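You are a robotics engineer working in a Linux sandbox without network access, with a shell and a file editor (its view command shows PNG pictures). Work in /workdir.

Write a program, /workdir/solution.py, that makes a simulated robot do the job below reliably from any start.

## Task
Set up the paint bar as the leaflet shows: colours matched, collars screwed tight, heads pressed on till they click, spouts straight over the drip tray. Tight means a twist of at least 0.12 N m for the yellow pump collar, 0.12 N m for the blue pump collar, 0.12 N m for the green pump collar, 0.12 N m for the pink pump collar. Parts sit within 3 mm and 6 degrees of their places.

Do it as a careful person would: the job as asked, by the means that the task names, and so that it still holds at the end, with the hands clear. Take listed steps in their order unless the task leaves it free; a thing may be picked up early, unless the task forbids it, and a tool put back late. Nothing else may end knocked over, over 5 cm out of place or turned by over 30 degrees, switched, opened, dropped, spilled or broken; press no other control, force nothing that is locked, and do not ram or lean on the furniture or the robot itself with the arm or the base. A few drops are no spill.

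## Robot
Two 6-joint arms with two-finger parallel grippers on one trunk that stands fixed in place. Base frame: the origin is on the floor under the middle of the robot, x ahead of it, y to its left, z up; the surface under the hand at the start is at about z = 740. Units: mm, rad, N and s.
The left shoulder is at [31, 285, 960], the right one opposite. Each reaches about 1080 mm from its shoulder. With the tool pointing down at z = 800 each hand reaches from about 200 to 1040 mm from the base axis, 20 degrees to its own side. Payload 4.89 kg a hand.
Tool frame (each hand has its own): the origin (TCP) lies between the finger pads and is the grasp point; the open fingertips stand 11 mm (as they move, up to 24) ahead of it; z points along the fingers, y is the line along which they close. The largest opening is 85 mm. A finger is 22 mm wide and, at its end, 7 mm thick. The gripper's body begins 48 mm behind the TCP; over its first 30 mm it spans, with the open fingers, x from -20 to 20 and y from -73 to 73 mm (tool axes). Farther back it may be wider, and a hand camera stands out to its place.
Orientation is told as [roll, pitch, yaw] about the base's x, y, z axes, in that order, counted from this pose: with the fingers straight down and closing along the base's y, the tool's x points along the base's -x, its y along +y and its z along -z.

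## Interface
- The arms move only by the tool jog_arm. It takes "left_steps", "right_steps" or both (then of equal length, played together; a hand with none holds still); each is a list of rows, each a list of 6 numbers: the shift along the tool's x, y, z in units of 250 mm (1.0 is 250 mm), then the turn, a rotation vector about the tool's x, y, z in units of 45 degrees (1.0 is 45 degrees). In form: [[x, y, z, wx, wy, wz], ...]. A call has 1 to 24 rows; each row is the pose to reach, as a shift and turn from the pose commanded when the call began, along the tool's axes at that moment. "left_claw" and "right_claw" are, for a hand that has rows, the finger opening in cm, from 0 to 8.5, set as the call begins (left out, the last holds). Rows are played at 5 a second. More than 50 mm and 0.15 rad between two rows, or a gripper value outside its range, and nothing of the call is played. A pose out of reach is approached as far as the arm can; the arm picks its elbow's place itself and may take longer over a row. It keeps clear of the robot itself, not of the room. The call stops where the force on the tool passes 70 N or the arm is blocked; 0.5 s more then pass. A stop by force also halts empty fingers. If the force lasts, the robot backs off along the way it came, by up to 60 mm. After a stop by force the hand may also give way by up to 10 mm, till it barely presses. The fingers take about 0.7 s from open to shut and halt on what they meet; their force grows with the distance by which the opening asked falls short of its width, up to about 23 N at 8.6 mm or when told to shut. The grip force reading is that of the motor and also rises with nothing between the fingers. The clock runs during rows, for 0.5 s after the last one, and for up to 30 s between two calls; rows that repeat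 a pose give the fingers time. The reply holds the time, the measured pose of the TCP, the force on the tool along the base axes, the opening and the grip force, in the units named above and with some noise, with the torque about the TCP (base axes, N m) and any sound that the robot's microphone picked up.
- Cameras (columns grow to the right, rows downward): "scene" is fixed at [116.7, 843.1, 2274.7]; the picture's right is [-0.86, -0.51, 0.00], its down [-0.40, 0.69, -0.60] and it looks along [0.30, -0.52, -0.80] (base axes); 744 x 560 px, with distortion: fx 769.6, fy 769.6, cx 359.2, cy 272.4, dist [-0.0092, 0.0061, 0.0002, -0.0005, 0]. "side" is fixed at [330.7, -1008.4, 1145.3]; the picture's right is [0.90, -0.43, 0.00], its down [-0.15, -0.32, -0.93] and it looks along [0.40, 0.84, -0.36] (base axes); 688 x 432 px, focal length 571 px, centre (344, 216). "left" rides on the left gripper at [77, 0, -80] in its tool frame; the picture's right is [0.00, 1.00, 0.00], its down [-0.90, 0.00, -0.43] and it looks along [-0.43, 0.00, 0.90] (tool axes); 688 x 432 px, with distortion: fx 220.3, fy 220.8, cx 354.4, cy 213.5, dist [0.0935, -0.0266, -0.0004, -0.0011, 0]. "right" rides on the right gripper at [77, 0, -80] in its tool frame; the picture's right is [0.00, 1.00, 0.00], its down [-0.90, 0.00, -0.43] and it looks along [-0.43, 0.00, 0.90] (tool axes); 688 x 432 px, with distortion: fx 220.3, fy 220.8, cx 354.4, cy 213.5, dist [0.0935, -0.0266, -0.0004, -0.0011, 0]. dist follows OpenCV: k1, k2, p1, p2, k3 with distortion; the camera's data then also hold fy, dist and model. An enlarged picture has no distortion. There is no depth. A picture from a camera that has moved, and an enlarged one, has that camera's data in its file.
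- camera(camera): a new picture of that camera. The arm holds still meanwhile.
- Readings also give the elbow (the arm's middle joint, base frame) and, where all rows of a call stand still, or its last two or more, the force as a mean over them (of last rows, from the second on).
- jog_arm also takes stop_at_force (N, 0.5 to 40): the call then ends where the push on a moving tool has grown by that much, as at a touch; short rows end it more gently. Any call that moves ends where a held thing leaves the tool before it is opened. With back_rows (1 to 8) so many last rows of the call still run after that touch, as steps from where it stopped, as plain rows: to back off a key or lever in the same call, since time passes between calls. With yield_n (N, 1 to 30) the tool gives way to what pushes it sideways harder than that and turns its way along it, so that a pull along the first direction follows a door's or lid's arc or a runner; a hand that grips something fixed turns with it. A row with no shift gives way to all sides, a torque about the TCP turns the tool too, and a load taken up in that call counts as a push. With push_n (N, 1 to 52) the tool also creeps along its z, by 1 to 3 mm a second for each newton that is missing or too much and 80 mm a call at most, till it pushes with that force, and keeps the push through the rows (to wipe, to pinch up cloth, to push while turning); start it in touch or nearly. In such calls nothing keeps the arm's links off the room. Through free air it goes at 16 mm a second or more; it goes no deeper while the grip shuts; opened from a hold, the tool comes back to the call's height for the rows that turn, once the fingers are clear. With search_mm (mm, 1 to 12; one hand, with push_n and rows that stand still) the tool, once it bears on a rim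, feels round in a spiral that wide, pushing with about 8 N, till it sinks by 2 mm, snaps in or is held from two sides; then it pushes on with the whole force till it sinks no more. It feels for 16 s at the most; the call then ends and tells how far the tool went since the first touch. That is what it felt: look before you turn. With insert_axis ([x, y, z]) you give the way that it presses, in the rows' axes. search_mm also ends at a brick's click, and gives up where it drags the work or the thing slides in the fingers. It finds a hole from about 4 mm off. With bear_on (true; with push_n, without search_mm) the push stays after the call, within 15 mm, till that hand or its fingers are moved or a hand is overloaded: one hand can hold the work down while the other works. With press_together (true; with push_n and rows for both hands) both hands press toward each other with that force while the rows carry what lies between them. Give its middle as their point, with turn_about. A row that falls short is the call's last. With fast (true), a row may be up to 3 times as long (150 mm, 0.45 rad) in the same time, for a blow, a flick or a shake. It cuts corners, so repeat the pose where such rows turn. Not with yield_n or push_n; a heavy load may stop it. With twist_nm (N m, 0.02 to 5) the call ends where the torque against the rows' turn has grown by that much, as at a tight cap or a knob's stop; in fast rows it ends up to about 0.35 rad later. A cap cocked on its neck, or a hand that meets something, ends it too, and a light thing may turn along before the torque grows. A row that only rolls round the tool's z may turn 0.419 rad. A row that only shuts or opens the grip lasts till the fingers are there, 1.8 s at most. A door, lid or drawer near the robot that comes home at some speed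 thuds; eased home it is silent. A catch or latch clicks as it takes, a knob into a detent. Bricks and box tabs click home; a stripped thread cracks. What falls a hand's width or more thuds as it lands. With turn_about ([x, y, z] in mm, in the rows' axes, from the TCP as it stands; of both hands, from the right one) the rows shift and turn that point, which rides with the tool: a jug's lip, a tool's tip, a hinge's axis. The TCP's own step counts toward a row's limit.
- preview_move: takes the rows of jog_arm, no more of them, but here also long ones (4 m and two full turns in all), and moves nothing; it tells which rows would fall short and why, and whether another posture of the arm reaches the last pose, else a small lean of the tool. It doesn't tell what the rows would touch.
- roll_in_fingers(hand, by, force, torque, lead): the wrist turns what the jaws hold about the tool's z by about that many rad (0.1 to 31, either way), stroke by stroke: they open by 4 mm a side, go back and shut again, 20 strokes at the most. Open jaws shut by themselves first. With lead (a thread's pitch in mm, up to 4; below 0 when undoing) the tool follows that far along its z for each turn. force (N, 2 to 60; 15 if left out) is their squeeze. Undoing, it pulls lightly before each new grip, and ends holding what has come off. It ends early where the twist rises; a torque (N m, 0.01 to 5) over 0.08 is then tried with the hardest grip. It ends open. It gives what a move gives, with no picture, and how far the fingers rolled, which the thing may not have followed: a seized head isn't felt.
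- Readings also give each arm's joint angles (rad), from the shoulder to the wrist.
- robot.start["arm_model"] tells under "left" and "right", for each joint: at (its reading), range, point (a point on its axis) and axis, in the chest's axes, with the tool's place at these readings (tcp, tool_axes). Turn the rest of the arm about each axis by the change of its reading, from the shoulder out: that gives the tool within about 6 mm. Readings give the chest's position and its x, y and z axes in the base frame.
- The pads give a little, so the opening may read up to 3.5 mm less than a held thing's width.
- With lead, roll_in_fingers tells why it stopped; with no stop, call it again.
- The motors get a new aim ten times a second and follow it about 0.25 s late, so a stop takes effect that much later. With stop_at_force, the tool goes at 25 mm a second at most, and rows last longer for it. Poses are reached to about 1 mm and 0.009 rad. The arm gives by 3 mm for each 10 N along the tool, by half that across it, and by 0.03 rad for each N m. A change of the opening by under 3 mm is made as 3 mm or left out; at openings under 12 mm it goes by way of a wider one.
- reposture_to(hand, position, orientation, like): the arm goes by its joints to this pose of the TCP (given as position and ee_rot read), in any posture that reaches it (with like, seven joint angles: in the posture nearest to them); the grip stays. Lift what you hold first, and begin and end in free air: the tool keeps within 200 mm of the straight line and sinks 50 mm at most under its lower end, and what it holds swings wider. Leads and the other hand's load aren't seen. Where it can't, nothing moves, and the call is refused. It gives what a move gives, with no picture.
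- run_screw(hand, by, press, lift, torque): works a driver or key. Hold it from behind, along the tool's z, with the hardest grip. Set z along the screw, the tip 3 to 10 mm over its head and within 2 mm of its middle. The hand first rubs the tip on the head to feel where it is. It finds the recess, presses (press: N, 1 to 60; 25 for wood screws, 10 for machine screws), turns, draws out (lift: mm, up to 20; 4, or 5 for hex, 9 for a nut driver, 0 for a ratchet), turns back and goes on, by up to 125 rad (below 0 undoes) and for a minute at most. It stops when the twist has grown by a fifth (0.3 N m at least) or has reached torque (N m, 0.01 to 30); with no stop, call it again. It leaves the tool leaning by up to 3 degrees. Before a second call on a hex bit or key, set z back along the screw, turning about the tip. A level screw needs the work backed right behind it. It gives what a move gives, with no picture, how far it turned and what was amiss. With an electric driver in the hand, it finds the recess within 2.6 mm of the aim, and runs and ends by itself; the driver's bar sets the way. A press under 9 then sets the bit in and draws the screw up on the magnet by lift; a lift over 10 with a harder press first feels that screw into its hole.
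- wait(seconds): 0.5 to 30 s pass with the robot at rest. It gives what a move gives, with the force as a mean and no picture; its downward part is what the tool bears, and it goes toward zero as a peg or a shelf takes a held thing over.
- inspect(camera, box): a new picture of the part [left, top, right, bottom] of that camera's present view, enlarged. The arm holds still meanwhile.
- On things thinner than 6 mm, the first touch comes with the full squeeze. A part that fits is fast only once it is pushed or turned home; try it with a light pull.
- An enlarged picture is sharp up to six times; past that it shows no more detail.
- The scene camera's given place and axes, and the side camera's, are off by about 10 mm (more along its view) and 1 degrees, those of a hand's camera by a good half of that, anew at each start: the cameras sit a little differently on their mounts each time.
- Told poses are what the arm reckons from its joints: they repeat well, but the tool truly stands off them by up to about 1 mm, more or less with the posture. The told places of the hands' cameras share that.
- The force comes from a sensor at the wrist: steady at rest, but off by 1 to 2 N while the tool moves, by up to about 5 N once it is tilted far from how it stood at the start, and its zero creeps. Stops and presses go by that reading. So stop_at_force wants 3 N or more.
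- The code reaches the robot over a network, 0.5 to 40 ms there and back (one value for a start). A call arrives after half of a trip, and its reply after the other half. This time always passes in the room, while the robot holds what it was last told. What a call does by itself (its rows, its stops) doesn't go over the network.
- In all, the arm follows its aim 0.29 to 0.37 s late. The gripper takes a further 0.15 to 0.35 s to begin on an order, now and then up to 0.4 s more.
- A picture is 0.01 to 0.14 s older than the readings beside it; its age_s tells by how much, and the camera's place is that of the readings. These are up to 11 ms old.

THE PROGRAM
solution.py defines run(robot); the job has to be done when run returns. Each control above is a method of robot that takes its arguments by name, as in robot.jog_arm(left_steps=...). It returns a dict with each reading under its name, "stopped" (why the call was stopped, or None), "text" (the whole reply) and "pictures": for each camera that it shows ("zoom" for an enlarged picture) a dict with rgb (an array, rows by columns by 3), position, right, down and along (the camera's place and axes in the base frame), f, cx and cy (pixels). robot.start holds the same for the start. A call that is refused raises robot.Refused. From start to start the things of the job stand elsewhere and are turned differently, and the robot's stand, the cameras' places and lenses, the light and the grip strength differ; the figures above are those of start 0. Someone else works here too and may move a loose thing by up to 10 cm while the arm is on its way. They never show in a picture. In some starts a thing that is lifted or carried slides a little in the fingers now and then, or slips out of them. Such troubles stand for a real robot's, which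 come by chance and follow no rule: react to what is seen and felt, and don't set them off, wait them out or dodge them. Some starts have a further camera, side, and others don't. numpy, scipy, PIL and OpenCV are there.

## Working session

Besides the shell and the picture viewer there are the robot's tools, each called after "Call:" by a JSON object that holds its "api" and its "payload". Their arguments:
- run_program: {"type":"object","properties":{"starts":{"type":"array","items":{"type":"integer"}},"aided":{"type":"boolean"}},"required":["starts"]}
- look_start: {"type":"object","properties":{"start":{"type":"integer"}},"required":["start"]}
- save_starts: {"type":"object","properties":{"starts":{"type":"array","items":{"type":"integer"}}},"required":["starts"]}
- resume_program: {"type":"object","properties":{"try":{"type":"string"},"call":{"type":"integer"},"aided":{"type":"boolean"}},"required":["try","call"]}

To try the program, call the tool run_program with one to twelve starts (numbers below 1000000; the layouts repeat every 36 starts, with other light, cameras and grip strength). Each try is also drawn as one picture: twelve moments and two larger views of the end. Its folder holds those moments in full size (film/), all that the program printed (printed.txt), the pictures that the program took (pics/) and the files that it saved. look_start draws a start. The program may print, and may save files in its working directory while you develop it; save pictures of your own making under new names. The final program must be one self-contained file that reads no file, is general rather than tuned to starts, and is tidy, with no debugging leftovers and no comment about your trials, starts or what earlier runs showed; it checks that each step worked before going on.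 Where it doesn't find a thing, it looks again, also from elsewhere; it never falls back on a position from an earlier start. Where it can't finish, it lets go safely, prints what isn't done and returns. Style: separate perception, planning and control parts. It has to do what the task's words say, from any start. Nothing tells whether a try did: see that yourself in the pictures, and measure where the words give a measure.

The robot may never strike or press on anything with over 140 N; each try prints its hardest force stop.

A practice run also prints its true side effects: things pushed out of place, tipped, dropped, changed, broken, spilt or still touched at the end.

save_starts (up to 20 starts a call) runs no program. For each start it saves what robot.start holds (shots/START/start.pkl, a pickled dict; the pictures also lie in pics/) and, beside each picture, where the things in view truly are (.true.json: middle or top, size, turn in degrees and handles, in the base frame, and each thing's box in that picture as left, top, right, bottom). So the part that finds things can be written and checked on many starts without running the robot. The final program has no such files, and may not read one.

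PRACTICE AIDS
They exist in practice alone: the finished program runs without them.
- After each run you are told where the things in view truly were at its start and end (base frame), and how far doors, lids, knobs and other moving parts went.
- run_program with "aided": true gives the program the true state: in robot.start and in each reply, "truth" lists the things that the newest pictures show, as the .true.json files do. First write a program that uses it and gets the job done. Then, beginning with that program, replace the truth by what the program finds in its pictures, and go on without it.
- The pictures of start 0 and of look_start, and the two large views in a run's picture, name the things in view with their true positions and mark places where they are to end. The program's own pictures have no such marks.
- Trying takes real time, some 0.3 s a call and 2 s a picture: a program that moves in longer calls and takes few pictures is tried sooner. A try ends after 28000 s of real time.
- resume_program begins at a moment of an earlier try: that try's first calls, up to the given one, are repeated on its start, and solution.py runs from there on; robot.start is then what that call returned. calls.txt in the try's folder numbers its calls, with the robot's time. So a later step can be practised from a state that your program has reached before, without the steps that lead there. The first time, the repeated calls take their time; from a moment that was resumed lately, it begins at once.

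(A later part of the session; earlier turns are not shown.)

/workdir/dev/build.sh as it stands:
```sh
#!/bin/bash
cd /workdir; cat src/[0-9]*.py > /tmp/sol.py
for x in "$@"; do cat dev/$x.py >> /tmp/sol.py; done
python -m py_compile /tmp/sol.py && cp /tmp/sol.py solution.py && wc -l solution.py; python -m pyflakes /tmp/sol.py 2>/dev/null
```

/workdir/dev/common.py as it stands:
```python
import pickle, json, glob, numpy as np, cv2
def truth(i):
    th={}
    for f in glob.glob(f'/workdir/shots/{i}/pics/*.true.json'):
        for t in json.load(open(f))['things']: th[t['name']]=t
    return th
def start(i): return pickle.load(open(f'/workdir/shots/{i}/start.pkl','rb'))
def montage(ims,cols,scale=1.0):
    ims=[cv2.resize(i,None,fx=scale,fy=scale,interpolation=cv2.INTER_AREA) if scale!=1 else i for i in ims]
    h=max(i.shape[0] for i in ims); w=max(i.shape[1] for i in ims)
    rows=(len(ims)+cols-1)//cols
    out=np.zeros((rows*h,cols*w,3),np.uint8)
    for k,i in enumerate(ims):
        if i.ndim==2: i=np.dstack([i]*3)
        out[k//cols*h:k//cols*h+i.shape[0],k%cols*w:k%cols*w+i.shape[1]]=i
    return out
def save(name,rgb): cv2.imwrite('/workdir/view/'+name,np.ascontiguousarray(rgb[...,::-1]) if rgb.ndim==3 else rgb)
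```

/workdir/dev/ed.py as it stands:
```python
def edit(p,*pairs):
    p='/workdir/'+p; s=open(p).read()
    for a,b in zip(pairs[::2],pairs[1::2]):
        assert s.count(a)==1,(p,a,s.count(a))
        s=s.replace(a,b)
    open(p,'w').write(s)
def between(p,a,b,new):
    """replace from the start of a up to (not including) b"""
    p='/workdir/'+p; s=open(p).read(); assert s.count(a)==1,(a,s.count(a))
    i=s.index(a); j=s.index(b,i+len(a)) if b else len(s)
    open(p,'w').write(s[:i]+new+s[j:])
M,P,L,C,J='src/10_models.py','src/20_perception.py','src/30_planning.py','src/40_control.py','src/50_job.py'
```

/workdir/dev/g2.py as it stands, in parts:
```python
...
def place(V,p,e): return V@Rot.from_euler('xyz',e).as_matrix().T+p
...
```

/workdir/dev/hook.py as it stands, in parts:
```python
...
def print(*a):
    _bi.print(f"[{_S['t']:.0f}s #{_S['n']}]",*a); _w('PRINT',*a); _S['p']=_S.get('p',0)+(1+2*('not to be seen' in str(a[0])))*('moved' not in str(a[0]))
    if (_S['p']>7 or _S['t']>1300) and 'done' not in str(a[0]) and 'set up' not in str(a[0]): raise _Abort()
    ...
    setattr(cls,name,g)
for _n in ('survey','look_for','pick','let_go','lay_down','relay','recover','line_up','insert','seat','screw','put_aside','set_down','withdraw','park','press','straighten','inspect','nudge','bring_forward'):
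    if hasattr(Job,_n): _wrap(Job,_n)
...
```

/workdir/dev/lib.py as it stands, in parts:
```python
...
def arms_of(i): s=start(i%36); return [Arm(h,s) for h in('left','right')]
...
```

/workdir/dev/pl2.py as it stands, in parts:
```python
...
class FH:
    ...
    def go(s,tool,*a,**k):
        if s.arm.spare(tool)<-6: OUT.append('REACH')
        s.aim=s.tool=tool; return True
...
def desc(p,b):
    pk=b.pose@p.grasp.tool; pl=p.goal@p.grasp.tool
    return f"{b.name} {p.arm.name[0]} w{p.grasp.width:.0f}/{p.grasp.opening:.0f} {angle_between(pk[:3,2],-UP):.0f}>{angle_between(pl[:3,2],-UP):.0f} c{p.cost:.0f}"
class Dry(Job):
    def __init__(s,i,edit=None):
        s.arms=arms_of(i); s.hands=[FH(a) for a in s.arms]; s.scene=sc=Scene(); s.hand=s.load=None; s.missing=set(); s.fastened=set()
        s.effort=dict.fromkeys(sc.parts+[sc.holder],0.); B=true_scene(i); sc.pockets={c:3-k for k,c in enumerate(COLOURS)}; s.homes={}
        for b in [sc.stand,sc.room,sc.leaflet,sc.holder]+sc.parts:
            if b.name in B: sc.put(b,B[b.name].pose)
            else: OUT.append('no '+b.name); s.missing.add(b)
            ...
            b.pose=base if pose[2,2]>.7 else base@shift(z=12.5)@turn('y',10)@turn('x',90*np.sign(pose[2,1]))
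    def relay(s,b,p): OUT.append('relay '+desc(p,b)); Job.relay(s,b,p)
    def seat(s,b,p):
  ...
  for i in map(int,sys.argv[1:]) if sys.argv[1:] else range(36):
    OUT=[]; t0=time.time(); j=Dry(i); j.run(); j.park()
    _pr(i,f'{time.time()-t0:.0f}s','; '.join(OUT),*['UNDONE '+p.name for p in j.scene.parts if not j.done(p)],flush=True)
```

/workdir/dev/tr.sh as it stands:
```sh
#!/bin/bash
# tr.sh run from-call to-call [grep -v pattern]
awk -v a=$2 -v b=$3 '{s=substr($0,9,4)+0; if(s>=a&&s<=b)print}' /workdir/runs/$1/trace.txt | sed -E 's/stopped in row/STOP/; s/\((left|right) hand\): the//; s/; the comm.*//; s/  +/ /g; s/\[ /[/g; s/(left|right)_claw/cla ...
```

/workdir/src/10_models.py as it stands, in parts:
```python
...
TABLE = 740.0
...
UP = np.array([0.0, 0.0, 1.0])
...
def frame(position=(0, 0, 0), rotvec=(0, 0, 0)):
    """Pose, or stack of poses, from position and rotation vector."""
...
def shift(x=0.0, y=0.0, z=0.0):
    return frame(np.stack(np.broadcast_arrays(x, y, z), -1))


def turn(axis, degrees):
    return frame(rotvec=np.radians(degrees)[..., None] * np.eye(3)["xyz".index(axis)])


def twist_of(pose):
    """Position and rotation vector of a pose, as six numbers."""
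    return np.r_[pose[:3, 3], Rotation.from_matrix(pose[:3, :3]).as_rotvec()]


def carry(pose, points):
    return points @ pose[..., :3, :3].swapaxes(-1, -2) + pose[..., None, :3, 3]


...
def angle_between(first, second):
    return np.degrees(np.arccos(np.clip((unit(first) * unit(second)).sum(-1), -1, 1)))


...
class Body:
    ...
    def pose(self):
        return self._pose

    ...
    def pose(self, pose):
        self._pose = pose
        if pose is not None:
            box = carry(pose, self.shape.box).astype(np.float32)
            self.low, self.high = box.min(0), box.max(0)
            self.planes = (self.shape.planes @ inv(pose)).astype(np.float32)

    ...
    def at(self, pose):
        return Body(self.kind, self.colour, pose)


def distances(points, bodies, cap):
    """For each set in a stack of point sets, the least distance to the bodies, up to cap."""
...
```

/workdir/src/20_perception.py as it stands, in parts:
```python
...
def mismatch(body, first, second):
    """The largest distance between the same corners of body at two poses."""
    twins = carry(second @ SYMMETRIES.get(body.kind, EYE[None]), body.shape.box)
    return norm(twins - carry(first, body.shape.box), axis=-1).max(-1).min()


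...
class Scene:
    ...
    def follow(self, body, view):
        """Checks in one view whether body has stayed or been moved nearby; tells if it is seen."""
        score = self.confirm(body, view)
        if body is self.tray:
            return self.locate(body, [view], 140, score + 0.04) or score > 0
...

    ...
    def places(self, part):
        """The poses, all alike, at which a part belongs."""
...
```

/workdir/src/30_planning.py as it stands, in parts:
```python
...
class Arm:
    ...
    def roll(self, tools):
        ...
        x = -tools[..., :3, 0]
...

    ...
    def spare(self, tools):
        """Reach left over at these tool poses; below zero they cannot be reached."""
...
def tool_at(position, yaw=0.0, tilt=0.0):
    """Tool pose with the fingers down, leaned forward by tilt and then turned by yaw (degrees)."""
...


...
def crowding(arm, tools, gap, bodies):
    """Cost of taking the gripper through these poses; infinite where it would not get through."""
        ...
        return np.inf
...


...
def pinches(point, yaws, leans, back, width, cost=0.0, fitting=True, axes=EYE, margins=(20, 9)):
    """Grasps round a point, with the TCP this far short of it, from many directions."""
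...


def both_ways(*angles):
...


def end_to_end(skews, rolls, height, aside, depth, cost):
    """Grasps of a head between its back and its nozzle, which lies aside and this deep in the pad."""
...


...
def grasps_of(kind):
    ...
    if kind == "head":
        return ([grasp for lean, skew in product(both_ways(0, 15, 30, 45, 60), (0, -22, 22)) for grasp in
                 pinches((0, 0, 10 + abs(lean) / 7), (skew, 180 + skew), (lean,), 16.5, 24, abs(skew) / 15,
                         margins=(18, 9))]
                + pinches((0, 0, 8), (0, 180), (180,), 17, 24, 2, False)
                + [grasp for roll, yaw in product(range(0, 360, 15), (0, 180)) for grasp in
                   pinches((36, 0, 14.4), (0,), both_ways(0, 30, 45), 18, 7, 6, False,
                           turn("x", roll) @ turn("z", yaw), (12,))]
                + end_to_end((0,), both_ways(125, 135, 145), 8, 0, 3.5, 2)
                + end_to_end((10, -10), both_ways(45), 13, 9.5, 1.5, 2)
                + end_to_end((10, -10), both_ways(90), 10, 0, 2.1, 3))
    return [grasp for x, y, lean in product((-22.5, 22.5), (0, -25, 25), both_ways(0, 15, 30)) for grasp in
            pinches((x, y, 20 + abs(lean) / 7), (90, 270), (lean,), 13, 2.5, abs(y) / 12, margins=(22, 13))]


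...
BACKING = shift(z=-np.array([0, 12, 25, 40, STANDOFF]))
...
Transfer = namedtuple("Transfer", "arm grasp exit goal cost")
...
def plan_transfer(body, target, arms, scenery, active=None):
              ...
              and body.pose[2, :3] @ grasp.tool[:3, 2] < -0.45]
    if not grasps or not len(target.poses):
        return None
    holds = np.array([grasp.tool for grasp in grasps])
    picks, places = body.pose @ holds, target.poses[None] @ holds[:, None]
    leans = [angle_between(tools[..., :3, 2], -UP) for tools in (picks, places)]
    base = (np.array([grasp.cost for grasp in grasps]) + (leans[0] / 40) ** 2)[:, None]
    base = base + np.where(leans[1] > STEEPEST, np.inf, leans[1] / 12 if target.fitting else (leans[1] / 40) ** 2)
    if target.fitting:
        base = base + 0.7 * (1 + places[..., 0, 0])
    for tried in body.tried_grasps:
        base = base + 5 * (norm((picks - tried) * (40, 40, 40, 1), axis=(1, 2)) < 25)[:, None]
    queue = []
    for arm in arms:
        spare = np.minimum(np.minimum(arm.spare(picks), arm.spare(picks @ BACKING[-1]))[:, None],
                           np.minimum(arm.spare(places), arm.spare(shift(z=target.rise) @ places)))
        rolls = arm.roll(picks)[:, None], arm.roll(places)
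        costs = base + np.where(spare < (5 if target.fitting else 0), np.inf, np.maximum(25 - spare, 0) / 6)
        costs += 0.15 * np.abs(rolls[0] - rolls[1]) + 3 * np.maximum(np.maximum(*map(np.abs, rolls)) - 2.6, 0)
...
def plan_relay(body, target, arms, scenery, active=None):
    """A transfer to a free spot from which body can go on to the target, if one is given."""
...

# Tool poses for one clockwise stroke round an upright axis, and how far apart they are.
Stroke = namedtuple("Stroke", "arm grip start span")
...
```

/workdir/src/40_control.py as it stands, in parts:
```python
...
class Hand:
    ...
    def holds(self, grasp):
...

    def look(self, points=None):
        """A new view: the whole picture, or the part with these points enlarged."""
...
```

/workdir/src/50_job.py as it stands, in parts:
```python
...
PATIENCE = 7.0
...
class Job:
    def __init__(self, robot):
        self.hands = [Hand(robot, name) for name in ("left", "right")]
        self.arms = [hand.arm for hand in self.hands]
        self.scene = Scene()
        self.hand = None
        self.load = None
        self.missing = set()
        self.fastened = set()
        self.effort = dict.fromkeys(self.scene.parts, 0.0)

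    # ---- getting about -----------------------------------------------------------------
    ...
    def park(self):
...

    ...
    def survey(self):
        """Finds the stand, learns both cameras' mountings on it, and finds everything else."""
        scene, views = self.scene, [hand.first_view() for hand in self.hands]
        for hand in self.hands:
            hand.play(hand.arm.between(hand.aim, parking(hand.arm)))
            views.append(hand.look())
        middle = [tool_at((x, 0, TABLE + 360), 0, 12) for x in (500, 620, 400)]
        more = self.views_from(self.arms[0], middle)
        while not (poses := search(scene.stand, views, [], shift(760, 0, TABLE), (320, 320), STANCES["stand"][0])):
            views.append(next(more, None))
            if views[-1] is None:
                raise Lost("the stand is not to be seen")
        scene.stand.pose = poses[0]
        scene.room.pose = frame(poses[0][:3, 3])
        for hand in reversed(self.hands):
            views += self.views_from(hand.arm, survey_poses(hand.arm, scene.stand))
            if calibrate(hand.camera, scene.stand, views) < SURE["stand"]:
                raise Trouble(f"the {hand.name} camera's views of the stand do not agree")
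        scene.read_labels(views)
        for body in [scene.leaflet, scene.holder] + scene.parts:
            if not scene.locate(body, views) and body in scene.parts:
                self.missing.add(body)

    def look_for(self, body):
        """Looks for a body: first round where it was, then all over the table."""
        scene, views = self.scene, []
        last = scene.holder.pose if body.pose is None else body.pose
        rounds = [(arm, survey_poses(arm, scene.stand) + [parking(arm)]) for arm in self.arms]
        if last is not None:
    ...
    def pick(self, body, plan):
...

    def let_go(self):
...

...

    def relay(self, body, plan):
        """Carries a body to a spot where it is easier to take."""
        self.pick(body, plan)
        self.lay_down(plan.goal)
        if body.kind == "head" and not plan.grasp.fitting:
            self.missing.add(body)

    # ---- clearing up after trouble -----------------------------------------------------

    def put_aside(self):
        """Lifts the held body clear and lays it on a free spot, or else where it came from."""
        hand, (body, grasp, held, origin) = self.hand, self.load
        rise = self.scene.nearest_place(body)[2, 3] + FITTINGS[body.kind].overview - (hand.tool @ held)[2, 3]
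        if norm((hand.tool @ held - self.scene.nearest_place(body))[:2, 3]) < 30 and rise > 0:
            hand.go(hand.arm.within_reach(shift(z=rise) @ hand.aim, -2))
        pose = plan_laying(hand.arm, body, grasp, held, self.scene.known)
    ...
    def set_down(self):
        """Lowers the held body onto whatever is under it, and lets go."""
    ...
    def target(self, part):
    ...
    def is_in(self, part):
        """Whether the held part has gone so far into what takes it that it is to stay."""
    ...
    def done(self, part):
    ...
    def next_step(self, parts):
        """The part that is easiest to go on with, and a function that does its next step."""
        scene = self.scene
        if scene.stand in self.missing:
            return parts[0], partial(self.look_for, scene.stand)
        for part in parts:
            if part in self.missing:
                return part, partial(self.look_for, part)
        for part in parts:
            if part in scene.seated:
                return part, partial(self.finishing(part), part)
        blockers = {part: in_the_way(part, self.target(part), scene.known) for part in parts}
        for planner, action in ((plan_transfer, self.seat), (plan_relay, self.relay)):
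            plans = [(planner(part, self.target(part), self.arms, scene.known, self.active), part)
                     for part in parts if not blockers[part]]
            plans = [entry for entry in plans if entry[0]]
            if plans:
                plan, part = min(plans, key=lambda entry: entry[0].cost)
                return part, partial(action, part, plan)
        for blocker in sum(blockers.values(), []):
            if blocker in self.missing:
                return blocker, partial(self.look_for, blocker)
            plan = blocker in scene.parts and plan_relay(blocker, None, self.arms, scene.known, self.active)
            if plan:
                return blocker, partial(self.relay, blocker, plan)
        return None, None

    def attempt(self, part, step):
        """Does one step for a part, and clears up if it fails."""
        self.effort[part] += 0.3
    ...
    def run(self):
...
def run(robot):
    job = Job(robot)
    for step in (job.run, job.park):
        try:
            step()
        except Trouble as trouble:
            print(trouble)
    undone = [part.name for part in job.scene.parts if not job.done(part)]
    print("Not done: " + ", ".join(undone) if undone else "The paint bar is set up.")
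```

View /workdir/view/x.png

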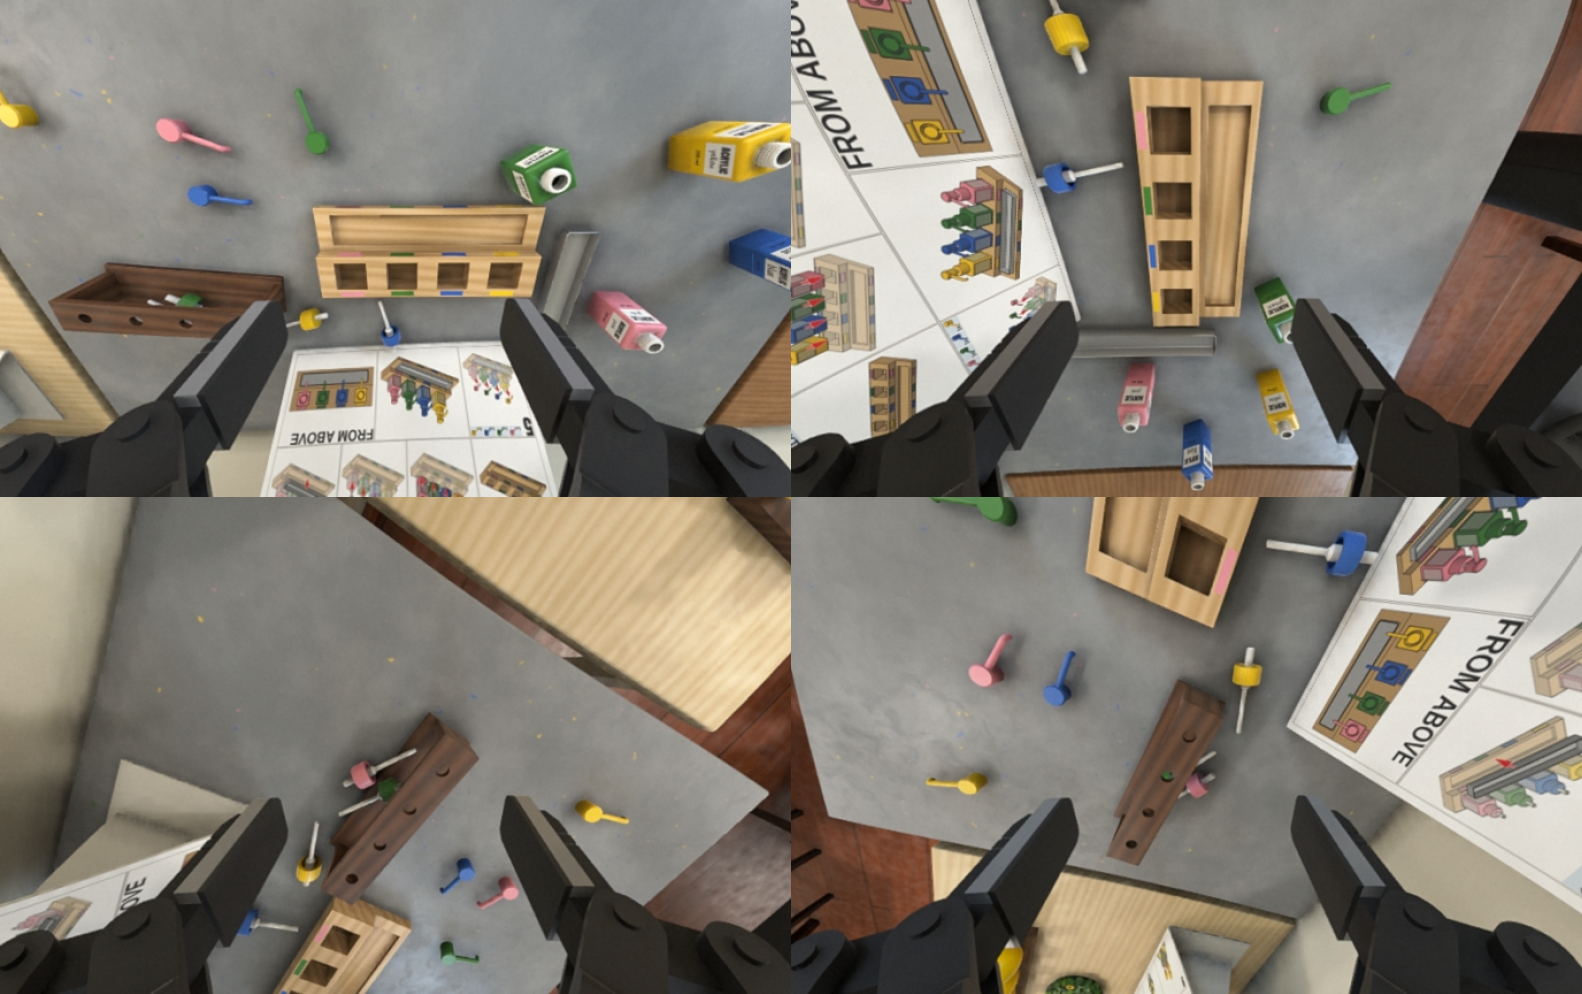

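```bash
cd /workdir && python - <<'E'
exec(open('dev/ed.py').read())
edit(L,"""                + end_to_end((0,), both_ways(125, 135, 145), 8, 0, 3.5, 2)
""","""                + end_to_end((0,), both_ways(0, 12, 22, 32), 12, 0, 5.5, 5)
                + end_to_end((0,), both_ways(125, 135, 145), 8, 0, 3.5, 2)
""","""    return [grasp for x, y, lean in product((-22.5, 22.5)""","""    if kind == "holder":
        return [grasp for y, lean in product((0, -30, 30), both_ways(0, 15, 30)) for grasp in
                pinches((0, y, 76), (90, 270), (lean,), 6, 48, abs(y) / 20 + abs(lean) / 10)]
    return [grasp for x, y, lean in product((-22.5, 22.5)""",
"""    if target.fitting:
        base = base + 0.7 * (1 + places[..., 0, 0])
""","""    tilts = angle_between(target.poses[:, :3, 2], UP)
    base = base + (0.7 * (1 + places[..., 0, 0]) if target.fitting else (tilts - tilts.min()) / 10)
""",
"""# Tool poses for one clockwise stroke""","""def plan_slide(holder, goal, arms, scenery):
    \"\"\"A transfer that slides the holder over the table to the goal, or None.\"\"\"
    others = [other for other in scenery if other.name != holder.name]
    way = twist_of(inv(holder.pose) @ goal)
    shares = np.linspace(0, 1, 3 + int(max(norm(way[:3]) / 10, norm(way[3:]) / 0.08)))[:, None]
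    poses = holder.pose @ frame(way[:3] * shares, way[3:] * shares)
    room = distances(carry(poses, holder.shape.skin), others, 8)
    if room.min() < min(room[0], room[-1] + 20) - 1:
        return None
    best = Transfer(None, None, None, None, np.inf)
    for arm, grasp in product(arms, grasps_of(holder.kind)):
        tools = np.r_[poses[0] @ grasp.tool @ BACKING[::-1], poses @ grasp.tool, goal @ grasp.tool @ BACKING]
        if grasp.cost < best.cost and np.abs(np.diff(arm.roll(tools))).max() < 1:
            cost = grasp.cost + crowding(arm, tools, grasp.opening, others)
            if cost < best.cost:
                best = Transfer(arm, grasp, shift(z=3) @ poses @ inv(holder.pose), goal, cost)
    return best if best.arm else None


def plan_freeing(part, holder, arms, scenery):
    \"\"\"A slide of the holder after which a part that lies on it or by it can be taken, or None.\"\"\"
    others = [other for other in scenery if other.name not in (part.name, holder.name)]
    gap = distances(carry(part.pose, part.shape.skin)[None], [holder], 150)[0]
    riding = gap < 3 and distances(part.pose[None, :3, 3] * (1, 1, 0) + UP * (TABLE + 4), [holder], 1)[0] < 0
    moves = product((0, -70, -140), both_ways(0, 70), both_ways(0, 45, 90)) if gap < 150 else ()
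    for x, y, angle in sorted(moves, key=lambda move: norm(move * np.array([1, 1, 1.3])))[1:]:
        goal = shift(x, y) @ holder.pose @ turn("z", angle)
        after = part.at(goal @ inv(holder.pose) @ part.pose) if riding else part
        slide = plan_slide(holder, goal, arms, others + [part] * (not riding))
        relay = slide and plan_relay(after, None, arms, others + [holder.at(goal)])
        if relay and relay.cost < 12:
            return slide
    return None


# Tool poses for one clockwise stroke""")
edit(J,"""        self.effort = dict.fromkeys(self.scene.parts, 0.0)
""","""        self.effort = dict.fromkeys(self.scene.parts + [self.scene.holder], 0.0)
        self.holder_home = None
""","""    # ---- clearing up after trouble ---""","""    def slide_holder(self, plan):
        self.pick(self.scene.holder, plan)
        self.set_down()
        self.scene.follow(self.scene.holder, self.hand.look())

    def free(self, part, plan):
        \"\"\"Slides the holder aside for a part that cannot be taken as it lies.\"\"\"
        if self.holder_home is None:
            self.holder_home = self.scene.holder.pose
        self.slide_holder(plan)
        self.missing.add(part)

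    def return_holder(self):
        \"\"\"Slides the holder back, if it was taken from its place.\"\"\"
        scene, holder = self.scene, self.scene.holder
        while self.holder_home is not None and self.effort[holder] < PATIENCE:
            if holder in self.missing:
                self.attempt(holder, partial(self.look_for, holder))
            elif mismatch(holder, holder.pose, self.holder_home) < 12:
                self.holder_home = None
            elif plan := plan_slide(holder, self.holder_home, self.arms, scene.known):
                self.attempt(holder, partial(self.slide_holder, plan))
            else:
                return

    # ---- clearing up after trouble ---""",
"""        self.missing.add(body)
        for step in (self.put_aside, self.set_down, self.withdraw) if self.hand else ():
            holding = self.load and self.hand.holds(self.load.grasp)
            try:
                if holding and self.is_in(body):
                    return self.let_go()
""","""        self.missing.add(body)
        for step in (self.put_aside, self.set_down, self.withdraw) if self.hand else ():
            holding = self.load and self.hand.holds(self.load.grasp)
            try:
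                if holding and (self.load.body is self.scene.holder or self.is_in(body)):
                    return self.let_go()
""",
"""                return blocker, partial(self.relay, blocker, plan)
        return None, None""","""                return blocker, partial(self.relay, blocker, plan)
        for part in parts if scene.holder.pose is not None else ():
            if plan := plan_freeing(part, scene.holder, self.arms, scene.known):
                return part, partial(self.free, part, plan)
        return None, None""",
"""    for step in (job.run, job.park):""","""    for step in (job.run, job.return_holder, job.park):""",
"""    undone = [part.name for part in job.scene.parts if not job.done(part)]
""","""    undone = [part.name for part in job.scene.parts if not job.done(part)]
    undone += ["putting the holder back"] * (job.holder_home is not None)
""")
edit('dev/pl2.py',"s.homes={}","s.holder_home=None",
"    def relay(s,b,p):","""    def slide_holder(s,p):
        h=s.scene.holder; P0=h.pose; OUT.append('slide '+desc(p,h)+str(twist_of(p.goal)[[0,1,5]]-twist_of(P0)[[0,1,5]])); s.pick(h,p); s.hand.go(shift(z=-3)@s.hand.aim); s.let_go()
        for b in s.scene.parts:
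            if distances(b.pose[None,:3,3]*(1,1,0)+UP*(TABLE+4),[h.at(P0)],1)[0]<0: b.pose=h.pose@inv(P0)@b.pose
    def relay(s,b,p):""","j.run(); j.park()","j.run(); j.return_holder(); j.park()")
E
(python dev/pl2.py 20 31 21 2>&1 | tail -20) & python dev/pl2.py 14 2>&1 | tail -20; wait
```

```text
20 7s relay blue pump l w6/20 13>15 c6; relay green head r w71/82 45>45 c6; relay blue head r w71/82 0>0 c5
31 8s stroke green 175/10; stroke yellow 175/10; stroke blue 135/20; relay pink pump r w33/50 17>15 c0; slide holder r w48/68 0>0 c0[-70.   0.   0.]; slide holder r w48/68 0>0 c0[70.  0.  0.]
21 10s relay pink pump r w33/50 0>0 c3; relay green pump r w9/23 15>0 c4; yellow head r w24/33 15>15 c12; relay green head l w71/82 45>45 c7
14 58s relay blue pump l w20/32 30>0 c6; relay pink pump r w20/32 15>0 c9; slide holder r w48/68 0>0 c0[ 0.    0.   -0.79]; relay green pump r w6/20 47>15 c8; slide holder r w48/68 0>0 c0[0.   0.   0.79]
```

```bash
cd /workdir && python - <<'E'
exec(open('dev/lib.py').read())
a=arms_of(31)[1]; print(a.base,a.upper,a.fore,a.wrist,a.length,a.offset)
for z in (760,800,822,882): print(z,a.spare(tool_at((949,-375,z),90)),a.spare(tool_at((949,-375,z),-90)))
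E
sed -i "s/'inspect','nudge','bring_forward')/'inspect','slide_holder','free','return_holder','bring_forward')/" dev/hook.py; dev/build.sh hook
```

```text
[  60.2 -420.   960. ] 425.00343000264184 392.0106375480947 100.0797292324824 242.03793999999996 133.97382
760 30.165136194207776 30.165136194207776
800 26.99360302150444 26.99360302150444
822 24.387244870100403 24.387244870100403
882 14.229083404679159 14.229083404679159
2072 solution.py
```

Call:
{"api": "run_program", "payload": {"starts": [14,20,31], "aided": true}}

```text
start 14: the program ran to its end; ended at 850 s after 426 calls; force stops 0; side effects: none; picture: runs/014_start14/film.png
truly, at the start (base frame, mm): drip tray middle [868.0, 233.0, 750.0], turned -1.0 degrees; square yellow bottle middle [615.0, 341.0, 789.0], turned -158.0 degrees; square blue bottle middle [759.0, 491.0, 789.0], turned -152.0 degrees; square green bottle middle [637.0, 134.0, 789.0], turned 120.0 degrees; square pink bottle middle [864.0, 317.0, 789.0], turned -2.0 degrees; yellow pump collar middle [896.0, -212.0, 756.0], turned -163.0 degrees; yellow pump head middle [559.0, -479.0, 750.0], turned -75.0 degrees; blue pump collar middle [906.0, -57.0, 756.0], turned 102.0 degrees; blue pump head middle [678.0, -274.0, 750.0], turned 171.0 degrees; green pump collar middle [860.0, -344.0, 765.0], turned 146.0 degrees; green pump head middle [582.0, -141.0, 750.0], turned -76.0 degrees; pink pump collar middle [874.0, -385.0, 756.0], turned 147.0 degrees; pink pump head middle [604.0, -279.0, 750.0], turned 159.0 degrees; pump holder middle [831.0, -354.0, 780.0], turned -96.0 degrees; paint bar stand middle [759.0, 10.0, 758.0], turned -90.0 degrees
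truly, at the end (base frame, mm): drip tray middle [722.0, 9.0, 759.0], turned -90.0 degrees; square yellow bottle middle [791.0, 127.0, 797.0], turned 179.0 degrees; square blue bottle middle [792.0, 48.0, 797.0], turned 180.0 degrees; square green bottle middle [791.0, -30.0, 797.0], turned 90.0 degrees; square pink bottle middle [792.0, -107.0, 797.0], turned 0.0 degrees; yellow pump collar middle [791.0, 127.0, 818.0], turned -58.0 degrees; yellow pump head middle [768.0, 127.0, 872.0], turned -90.0 degrees; blue pump collar middle [792.0, 48.0, 818.0], turned -139.0 degrees; blue pump head middle [768.0, 48.0, 872.0], turned -90.0 degrees; green pump collar middle [791.0, -30.0, 818.0], turned 66.0 degrees; green pump head middle [767.0, -30.0, 872.0], turned -90.0 degrees; pink pump collar middle [792.0, -107.0, 818.0], turned 180.0 degrees; pink pump head middle [768.0, -107.0, 872.0], turned -90.0 degrees
[443s #210] something has moved at the pink pump
[850s #426] The paint bar is set up.
wall 788 cpu 94 views 76

start 20: the program ran to its end; ended at 781 s after 417 calls; force stops 0; side effects: none; picture: runs/014_start20/film.png
truly, at the start (base frame, mm): drip tray middle [819.0, 359.0, 750.0], turned -10.0 degrees; square yellow bottle middle [730.0, 491.0, 789.0], turned -40.0 degrees; square blue bottle middle [622.0, 411.0, 789.0], turned 180.0 degrees; square green bottle middle [807.0, 480.0, 789.0], turned 179.0 degrees; square pink bottle middle [916.0, 483.0, 789.0], turned 40.0 degrees; yellow pump collar middle [662.0, -176.0, 756.0], turned 46.0 degrees; yellow pump head middle [769.0, -137.0, 750.0], turned -178.0 degrees; blue pump collar middle [880.0, 31.0, 756.0], turned -162.0 degrees; blue pump head middle [917.0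, -348.0, 750.0], turned -3.0 degrees; green pump collar middle [774.0, -254.0, 756.0], turned -119.0 degrees; green pump head middle [1016.0, -187.0, 750.0], turned 61.0 degrees; pink pump collar middle [657.0, -257.0, 756.0], turned 25.0 degrees; pink pump head middle [672.0, -412.0, 750.0], turned -50.0 degrees; pump holder middle [849.0, -225.0, 780.0], turned -90.0 degrees; paint bar stand middle [759.0, 110.0, 758.0], turned -90.0 degrees
truly, at the end (base frame, mm): drip tray middle [723.0, 110.0, 759.0], turned -90.0 degrees; square yellow bottle middle [792.0, 227.0, 797.0], turned -90.0 degrees; square blue bottle middle [791.0, 149.0, 797.0], turned -179.0 degrees; square green bottle middle [791.0, 70.0, 797.0], turned -180.0 degrees; square pink bottle middle [791.0, -7.0, 797.0], turned -1.0 degrees; yellow pump collar middle [792.0, 227.0, 818.0], turned -26.0 degrees; yellow pump head middle [768.0, 227.0, 872.0], turned -90.0 degrees; blue pump collar middle [791.0, 149.0, 818.0], turned -34.0 degrees; blue pump head middle [768.0, 149.0, 872.0], turned -90.0 degrees; green pump collar middle [791.0, 70.0, 818.0], turned 142.0 degrees; green pump head middle [768.0, 70.0, 872.0], turned -89.0 degrees; pink pump collar middle [791.0, -7.0, 818.0], turned -38.0 degrees; pink pump head middle [768.0, -7.0, 872.0], turned -90.0 degrees
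[476s #246] something has moved at the blue pump
[781s #417] The paint bar is set up.
wall 695 cpu 34 views 72

start 31: the program ran to its end; ended at 1056 s after 534 calls; force stops 0; side effects: none; picture: runs/014_start31/film.png
truly, at the start (base frame, mm): drip tray middle [948.0, 247.0, 750.0], turned -9.0 degrees; square yellow bottle middle [674.0, 161.0, 789.0], turned -29.0 degrees; square blue bottle middle [790.0, 433.0, 789.0], turned 121.0 degrees; square green bottle middle [724.0, 278.0, 789.0], turned 30.0 degrees; square pink bottle middle [951.0, 373.0, 789.0], turned -103.0 degrees; yellow pump collar middle [724.0, -452.0, 756.0], turned 56.0 degrees; yellow pump head middle [732.0, -337.0, 750.0], turned 129.0 degrees; blue pump collar middle [913.0, -258.0, 803.0], turned 88.0 degrees; blue pump head middle [863.0, -540.0, 750.0], turned -179.0 degrees; green pump collar middle [737.0, -232.0, 756.0], turned 4.0 degrees; green pump head middle [704.0, -118.0, 750.0], turned -44.0 degrees; pink pump collar middle [930.0, -583.0, 756.0], turned 102.0 degrees; pink pump head middle [1023.0, -374.0, 750.0], turned 3.0 degrees; pump holder middle [949.0, -375.0, 780.0], turned -90.0 degrees
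truly, at the end (base frame, mm): drip tray middle [823.0, -41.0, 759.0], turned -90.0 degrees; square yellow bottle middle [891.0, 77.0, 797.0], turned 0.0 degrees; square blue bottle middle [891.0, -2.0, 797.0], turned 91.0 degrees; square green bottle middle [892.0, -79.0, 797.0], turned 1.0 degrees; square pink bottle middle [893.0, -158.0, 797.0], turned -89.0 degrees; yellow pump collar middle [891.0, 77.0, 818.0], turned -69.0 degrees; yellow pump head middle [867.0, 77.0, 872.0], turned -90.0 degrees; blue pump collar middle [891.0, -2.0, 817.0], turned 147.0 degrees; blue pump head middle [867.0, -2.0, 872.0], turned -90.0 degrees; green pump collar middle [892.0, -79.0, 818.0], turned -83.0 degrees; green pump head middle [868.0, -80.0, 872.0], turned -89.0 degrees; pink pump collar middle [893.0, -158.0, 818.0], turned -7.0 degrees; pink pump head middle [869.0, -158.0, 872.0], turned -89.0 degrees
[778s #389] the fingers missed the green head
[970s #481] the pink head does not go in
[998s #499] the right hand was stopped on its way: stopped in row 5 (right hand): the held thing left the tool; the commanded pose is now the measured one
[1056s #534] The paint bar is set up.
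wall 987 cpu 44 views 84
```

```bash
cd /workdir && grep -n -E "slide_holder|free |return_holder|relay" runs/014_start14/trace.txt runs/014_start31/trace.txt runs/014_start20/trace.txt | cut -c1-200; echo; dev/tr.sh 014_start31 378 405 'view'
```

```text
runs/014_start14/trace.txt:217: 262.3 #129 relay blue pump <left w6/20 c5.7 place-lean 0 exit [ 0.  0. 49.] goal [589.7  12.5 756.5]>
runs/014_start14/trace.txt:309: 398.4 #194 relay pink pump <right w20/32 c9.2 place-lean 0 exit [ 14.2 -11.4  71.6] goal [568.   25.  756.5]>
runs/014_start14/trace.txt:403: 527.2 #255 free green pump <right w48/68 c0.0 place-lean 0 exit [494.4 483.8   3.1] goal [ 831.4 -355.3  739.8]>
runs/014_start14/trace.txt:404: 527.2 #255  slide_holder <right w48/68 c0.0 place-lean 0 exit [494.4 483.8   3.1] goal [ 831.4 -355.3  739.8]>
runs/014_start14/trace.txt:429: 567.2 #270 relay green pump <right w6/20 c8.4 place-lean 0 exit [  8.  -48.9  53.5] goal [556.9 -21.7 756.5]>
runs/014_start14/trace.txt:672: 827.8 #414 return_holder
runs/014_start14/trace.txt:673: 827.8 #414  slide_holder <right w48/68 c0.0 place-lean 0 exit [ -13.  -690.8    5.3] goal [ 831.4 -355.3  739.8]>
runs/014_start31/trace.txt:443: 604.3 #299 relay pink pump <right w33/50 c1.8 place-lean 15 exit [ 0.  0. 49.] goal [620.8 -18.3 756.5]>
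runs/014_start31/trace.txt:675: 865.3 #442 free pink head <right w48/68 c0.0 place-lean 0 exit [-70.   0.   3.] goal [ 880.5 -374.4  739.5]>
runs/014_start31/trace.txt:676: 865.3 #442  slide_holder <right w48/68 c0.0 place-lean 0 exit [-70.   0.   3.] goal [ 880.5 -374.4  739.5]>
runs/014_start31/trace.txt:819:1035.8 #523 return_holder
runs/014_start31/trace.txt:820:1035.8 #523  slide_holder <right w48/68 c0.0 place-lean 0 exit [74.4  4.8  0.5] goal [ 950.5 -374.4  739.5]>
runs/014_start20/trace.txt:365: 448.5 #232 relay blue pump <right w6/20 c5.6 place-lean 15 exit [ 0.  0. 49.] goal [556.8 121.7 756.5]>
runs/014_start20/trace.txt:383: 470.4 #244 relay blue pump <right w20/32 c4.0 place-lean 0 exit [ 0.  0. 49.] goal [556.8 121.7 756.5]>
runs/014_start20/trace.txt:554: 658.8 #349 relay green head <right w24/42 c4.7 place-lean 30 exit [ 0.  0. 49.] goal [545.5 100.  740. ]>
runs/014_start20/trace.txt:605: 715.0 #380 relay blue head <right w71/82 c5.0 place-lean 0 exit [ 0.  0. 49.] goal [557.2 140.1 740. ]>
runs/014_start20/trace.txt:670: 777.4 #416 return_holder

 758.1 #378 > l 6 {saf: 6} [801.7, -15.8, 792.2] [0. 0.1 -89.7] F [0.0, 0.2, -0.9] Tz 0.0 gap 2.6 
 759.8 #379 > l 5 {saf: 4.5} [801.7, -15.7, 782.3] [0.1 0.2 -89.7] F [-0.5, 0.1, 0.6] Tz -0.04 gap 2.6 STOP 5 force
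 759.8 #379 let_go
 761.1 #380 > l 1 {claw: 1.45} [801.7, -15.8, 782.2] [0.1 0.2 -89.7] F [-0.3, 0.4, 0.2] Tz 0.0 gap 14.9 
 762.3 #381 > l 3 [801.4, -15.5, 842.0] [0.1 0.2 -89.7] F [-0.2, 0.2, -0.1] Tz -0.02 gap 14.9 
 765.6 #382 > l 13 {claw: 8.5} [815.2, -20.9, 940.3] [0.2 0.3 0.5] F [-0.5, 0.4, 0.2] Tz -0.02 gap 84.8 
 765.6 #383 confirm stand 0.82 q=0.82 [859. -40.2 740.6]/[0.2 0.1 0.5] est-true [-1. 0.8 0.6] true [860.0, -41.0, 758.0] yaw -90.0 tilt 0
 765.6 #383 confirm tray 0.94 q=0.94 [822.6 -40.4 750.4]/[0.4 -0.9 0.4] est-true [-0.6 0.6 1.4] true [823.0, -41.0, 759.0] yaw -90.0 tilt 0
 765.6 #383 seating tray True [0. -0. 0.2 0. ]
 765.6 #383 seat green head <right w24/42 c3.6 place-lean 15 exit [0. 0. 49.] goal [891.4 -79.3 862. ]>
 765.6 #383 pick green head <right w24/42 c3.6 place-lean 15 exit [0. 0. 49.] goal [891.4 -79.3 862. ]>
 765.6 #383 park
 769.7 #384 > l 16 {claw: 8.5} [470.5, 490.4, 1089.6] [0. -10. -0.1] F [0.3, 0.7, -0.4] Tz -0.04 gap 84.8 
 773.0 #385 > r 13 {claw: 4.2} [706.8, -114.0, 826.0] [-0.2 -14.8 47.1] F [-1.7, -0.8, 0.9] Tz -0.02 gap 41.6 
 773.0 #386 confirm green head 0.78 q=0.78 [720.9 -99.4 740. ]/[-0. -0. -134.1] est-true [-2.4 -13.2 0.2] true [707.0, -103.0, 750.0] yaw -45.0 tilt 0
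 774.1 #387 > r 1 [710.7, -109.6, 806.4] [-0.2 -14.9 46.1] F [-1.9, -0.6, 1.6] Tz -0.04 gap 41.6 
 776.3 #388 > r 8 {saf: 6} [718.0, -102.4, 768.6] [-0.2 -14.9 46.1] F [-1.1, 0.1, 0.8] Tz -0.04 gap 41.6 
 777.7 #389 > r 1 {claw: 0.0} [718.0, -102.5, 768.5] [0.2 -15.1 46. ] F [-1.6, -0.4, 1.2] Tz -0.04 gap 0.0 
 777.7 #389 PRINT the fingers missed the green head
 777.7 #389 recover green head
 777.7 #389 withdraw
 779.0 #390 > r 1 {claw: 2.5} [718.0, -102.5, 768.5] [0.2 -15.1 46. ] F [-1.8, -0.6, 1.3] Tz -0.04 gap 24.8 
 780.2 #391 > r 3 [707.1, -113.6, 826.5] [0.2 -15.2 46. ] F [-1.4, -0.8, 0.9] Tz -0.03 gap 24.8 
 780.2 #391 look_for green head
 782.5 #392 > r 8 {claw: 8.5} [687.8, -98.9, 979.6] [0.2 -15.1 -0.3] F [-0.7, -1.1, 0.9] Tz 0.01 gap 85.1 
 785.8 #394 > r 13 {claw: 8.5} [715.1, -131.9, 979.6] [0.1 -14.7 79.7] F [-1.3, -0.5, 0.5] Tz -0.04 gap 85.1 
 785.8 #395 locate green head True q=0.74 [733.3 -40.1 739.8]/[0. 0. -141.9] est-true [-0.2 1.4 0. ] true [715.0, -56.0, 750.0] yaw -52.0 tilt 0
 785.8 #395 seating green head False [162.7 -122.4 0. 37.6]
 785.8 #395 seat green head <right w24/42 c2.3 place-lean 15 exit [0. 0. 49.] goal [891.4 -79.3 862. ]>
 785.8 #395 pick green head <right w24/42 c2.3 place-lean 15 exit [0. 0. 49.] goal [891.4 -79.3 862. ]>
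 789.1 #396 > r 8 {claw: 4.2} [718.1, -52.1, 825.8] [0.1 -15.3 38.1] F [-1.7, -0.7, 0.6] Tz -0.01 gap 42.2 
 789.1 #397 confirm green head 0.81 q=0.81 [732.8 -40.9 739.8]/[0. 0. -142.1] est-true [-0.8 0.7 -0. ] true [715.0, -56.0, 750.0] yaw -52.0 tilt 0
 789.1 #397 confirm stand 0.68 q=0.69 [858.3 -40. 739.5]/[0.2 0. 0.4] est-true [-1.7 1. -0.5] true [860.0, -41.0, 758.0] yaw -90.0 tilt 0
 790.3 #398 > r 1 [721.5, -50.1, 806.6] [-0.2 -14.7 37.7] F [-0.9, -0.3, 1.5] Tz -0.02 gap 42.2 
 792.8 #399 > r 9 {saf: 6} [729.7, -43.5, 767.9] [0.1 -15.2 38.1] F [-2.0, -0.6, 1.4] Tz -0.04 gap 42.2 
 794.2 #400 > r 1 {claw: 0.0} [729.7, -43.6, 767.6] [0.1 -15.1 38.1] F [-2.1, -0.7, 1.4] Tz -0.02 gap 24.1 
 795.8 #401 > r 5 [728.7, -43.1, 816.5] [0.1 -15.1 38.1] F [-1.3, -0.5, -0.1] Tz -0.02 gap 24.1 
 798.3 #402 > r 9 [886.6, -79.5, 926.4] [0.3 -15.1 0.4] F [-1.9, -0.6, 1.1] Tz 0.0 gap 24.1 
 798.3 #402 insert green head
 798.3 #402 line_up green head
 798.3 #403 in_hand green head q=0.72 [-1.5 0.5 0.9]/[-0. 0. 0.1] d [-1.4 0.6 0.9] est-true [0.8 1. -0.7] true [868.0, -80.0, 909.0] yaw -90.0 tilt 0
 798.3 #403 confirm stand 0.75 q=0.75 [859.7 -39.6 739.7]/[0.3 0.1 0.6] est-true [-0.3 1.3 -0.3] true [860.0, -41.0, 758.0] yaw -90.0 tilt 0
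 798.3 #403 confirm green pump 0.65 q=0.65 [892.4 -78.8 842.4]/[0.3 0.1 0.7] est-true [0.4 1.4 -0.6] true [892.0, -80.0, 818.0] yaw -82.0 tilt 0
 800.4 #404 > r 1 [886.5, -79.5, 926.3] [0.3 -15.1 0.5] F [-1.9, -0.7, 0.9] Tz 0.01 gap 24.1 
 802.0 #405 > r 5 {saf: 6} [886.8, -79.4, 904.0] [0.3 -15.1 0.5] F [-1.3, -0.5, 1.7] Tz 0.01 gap 24.1 
```

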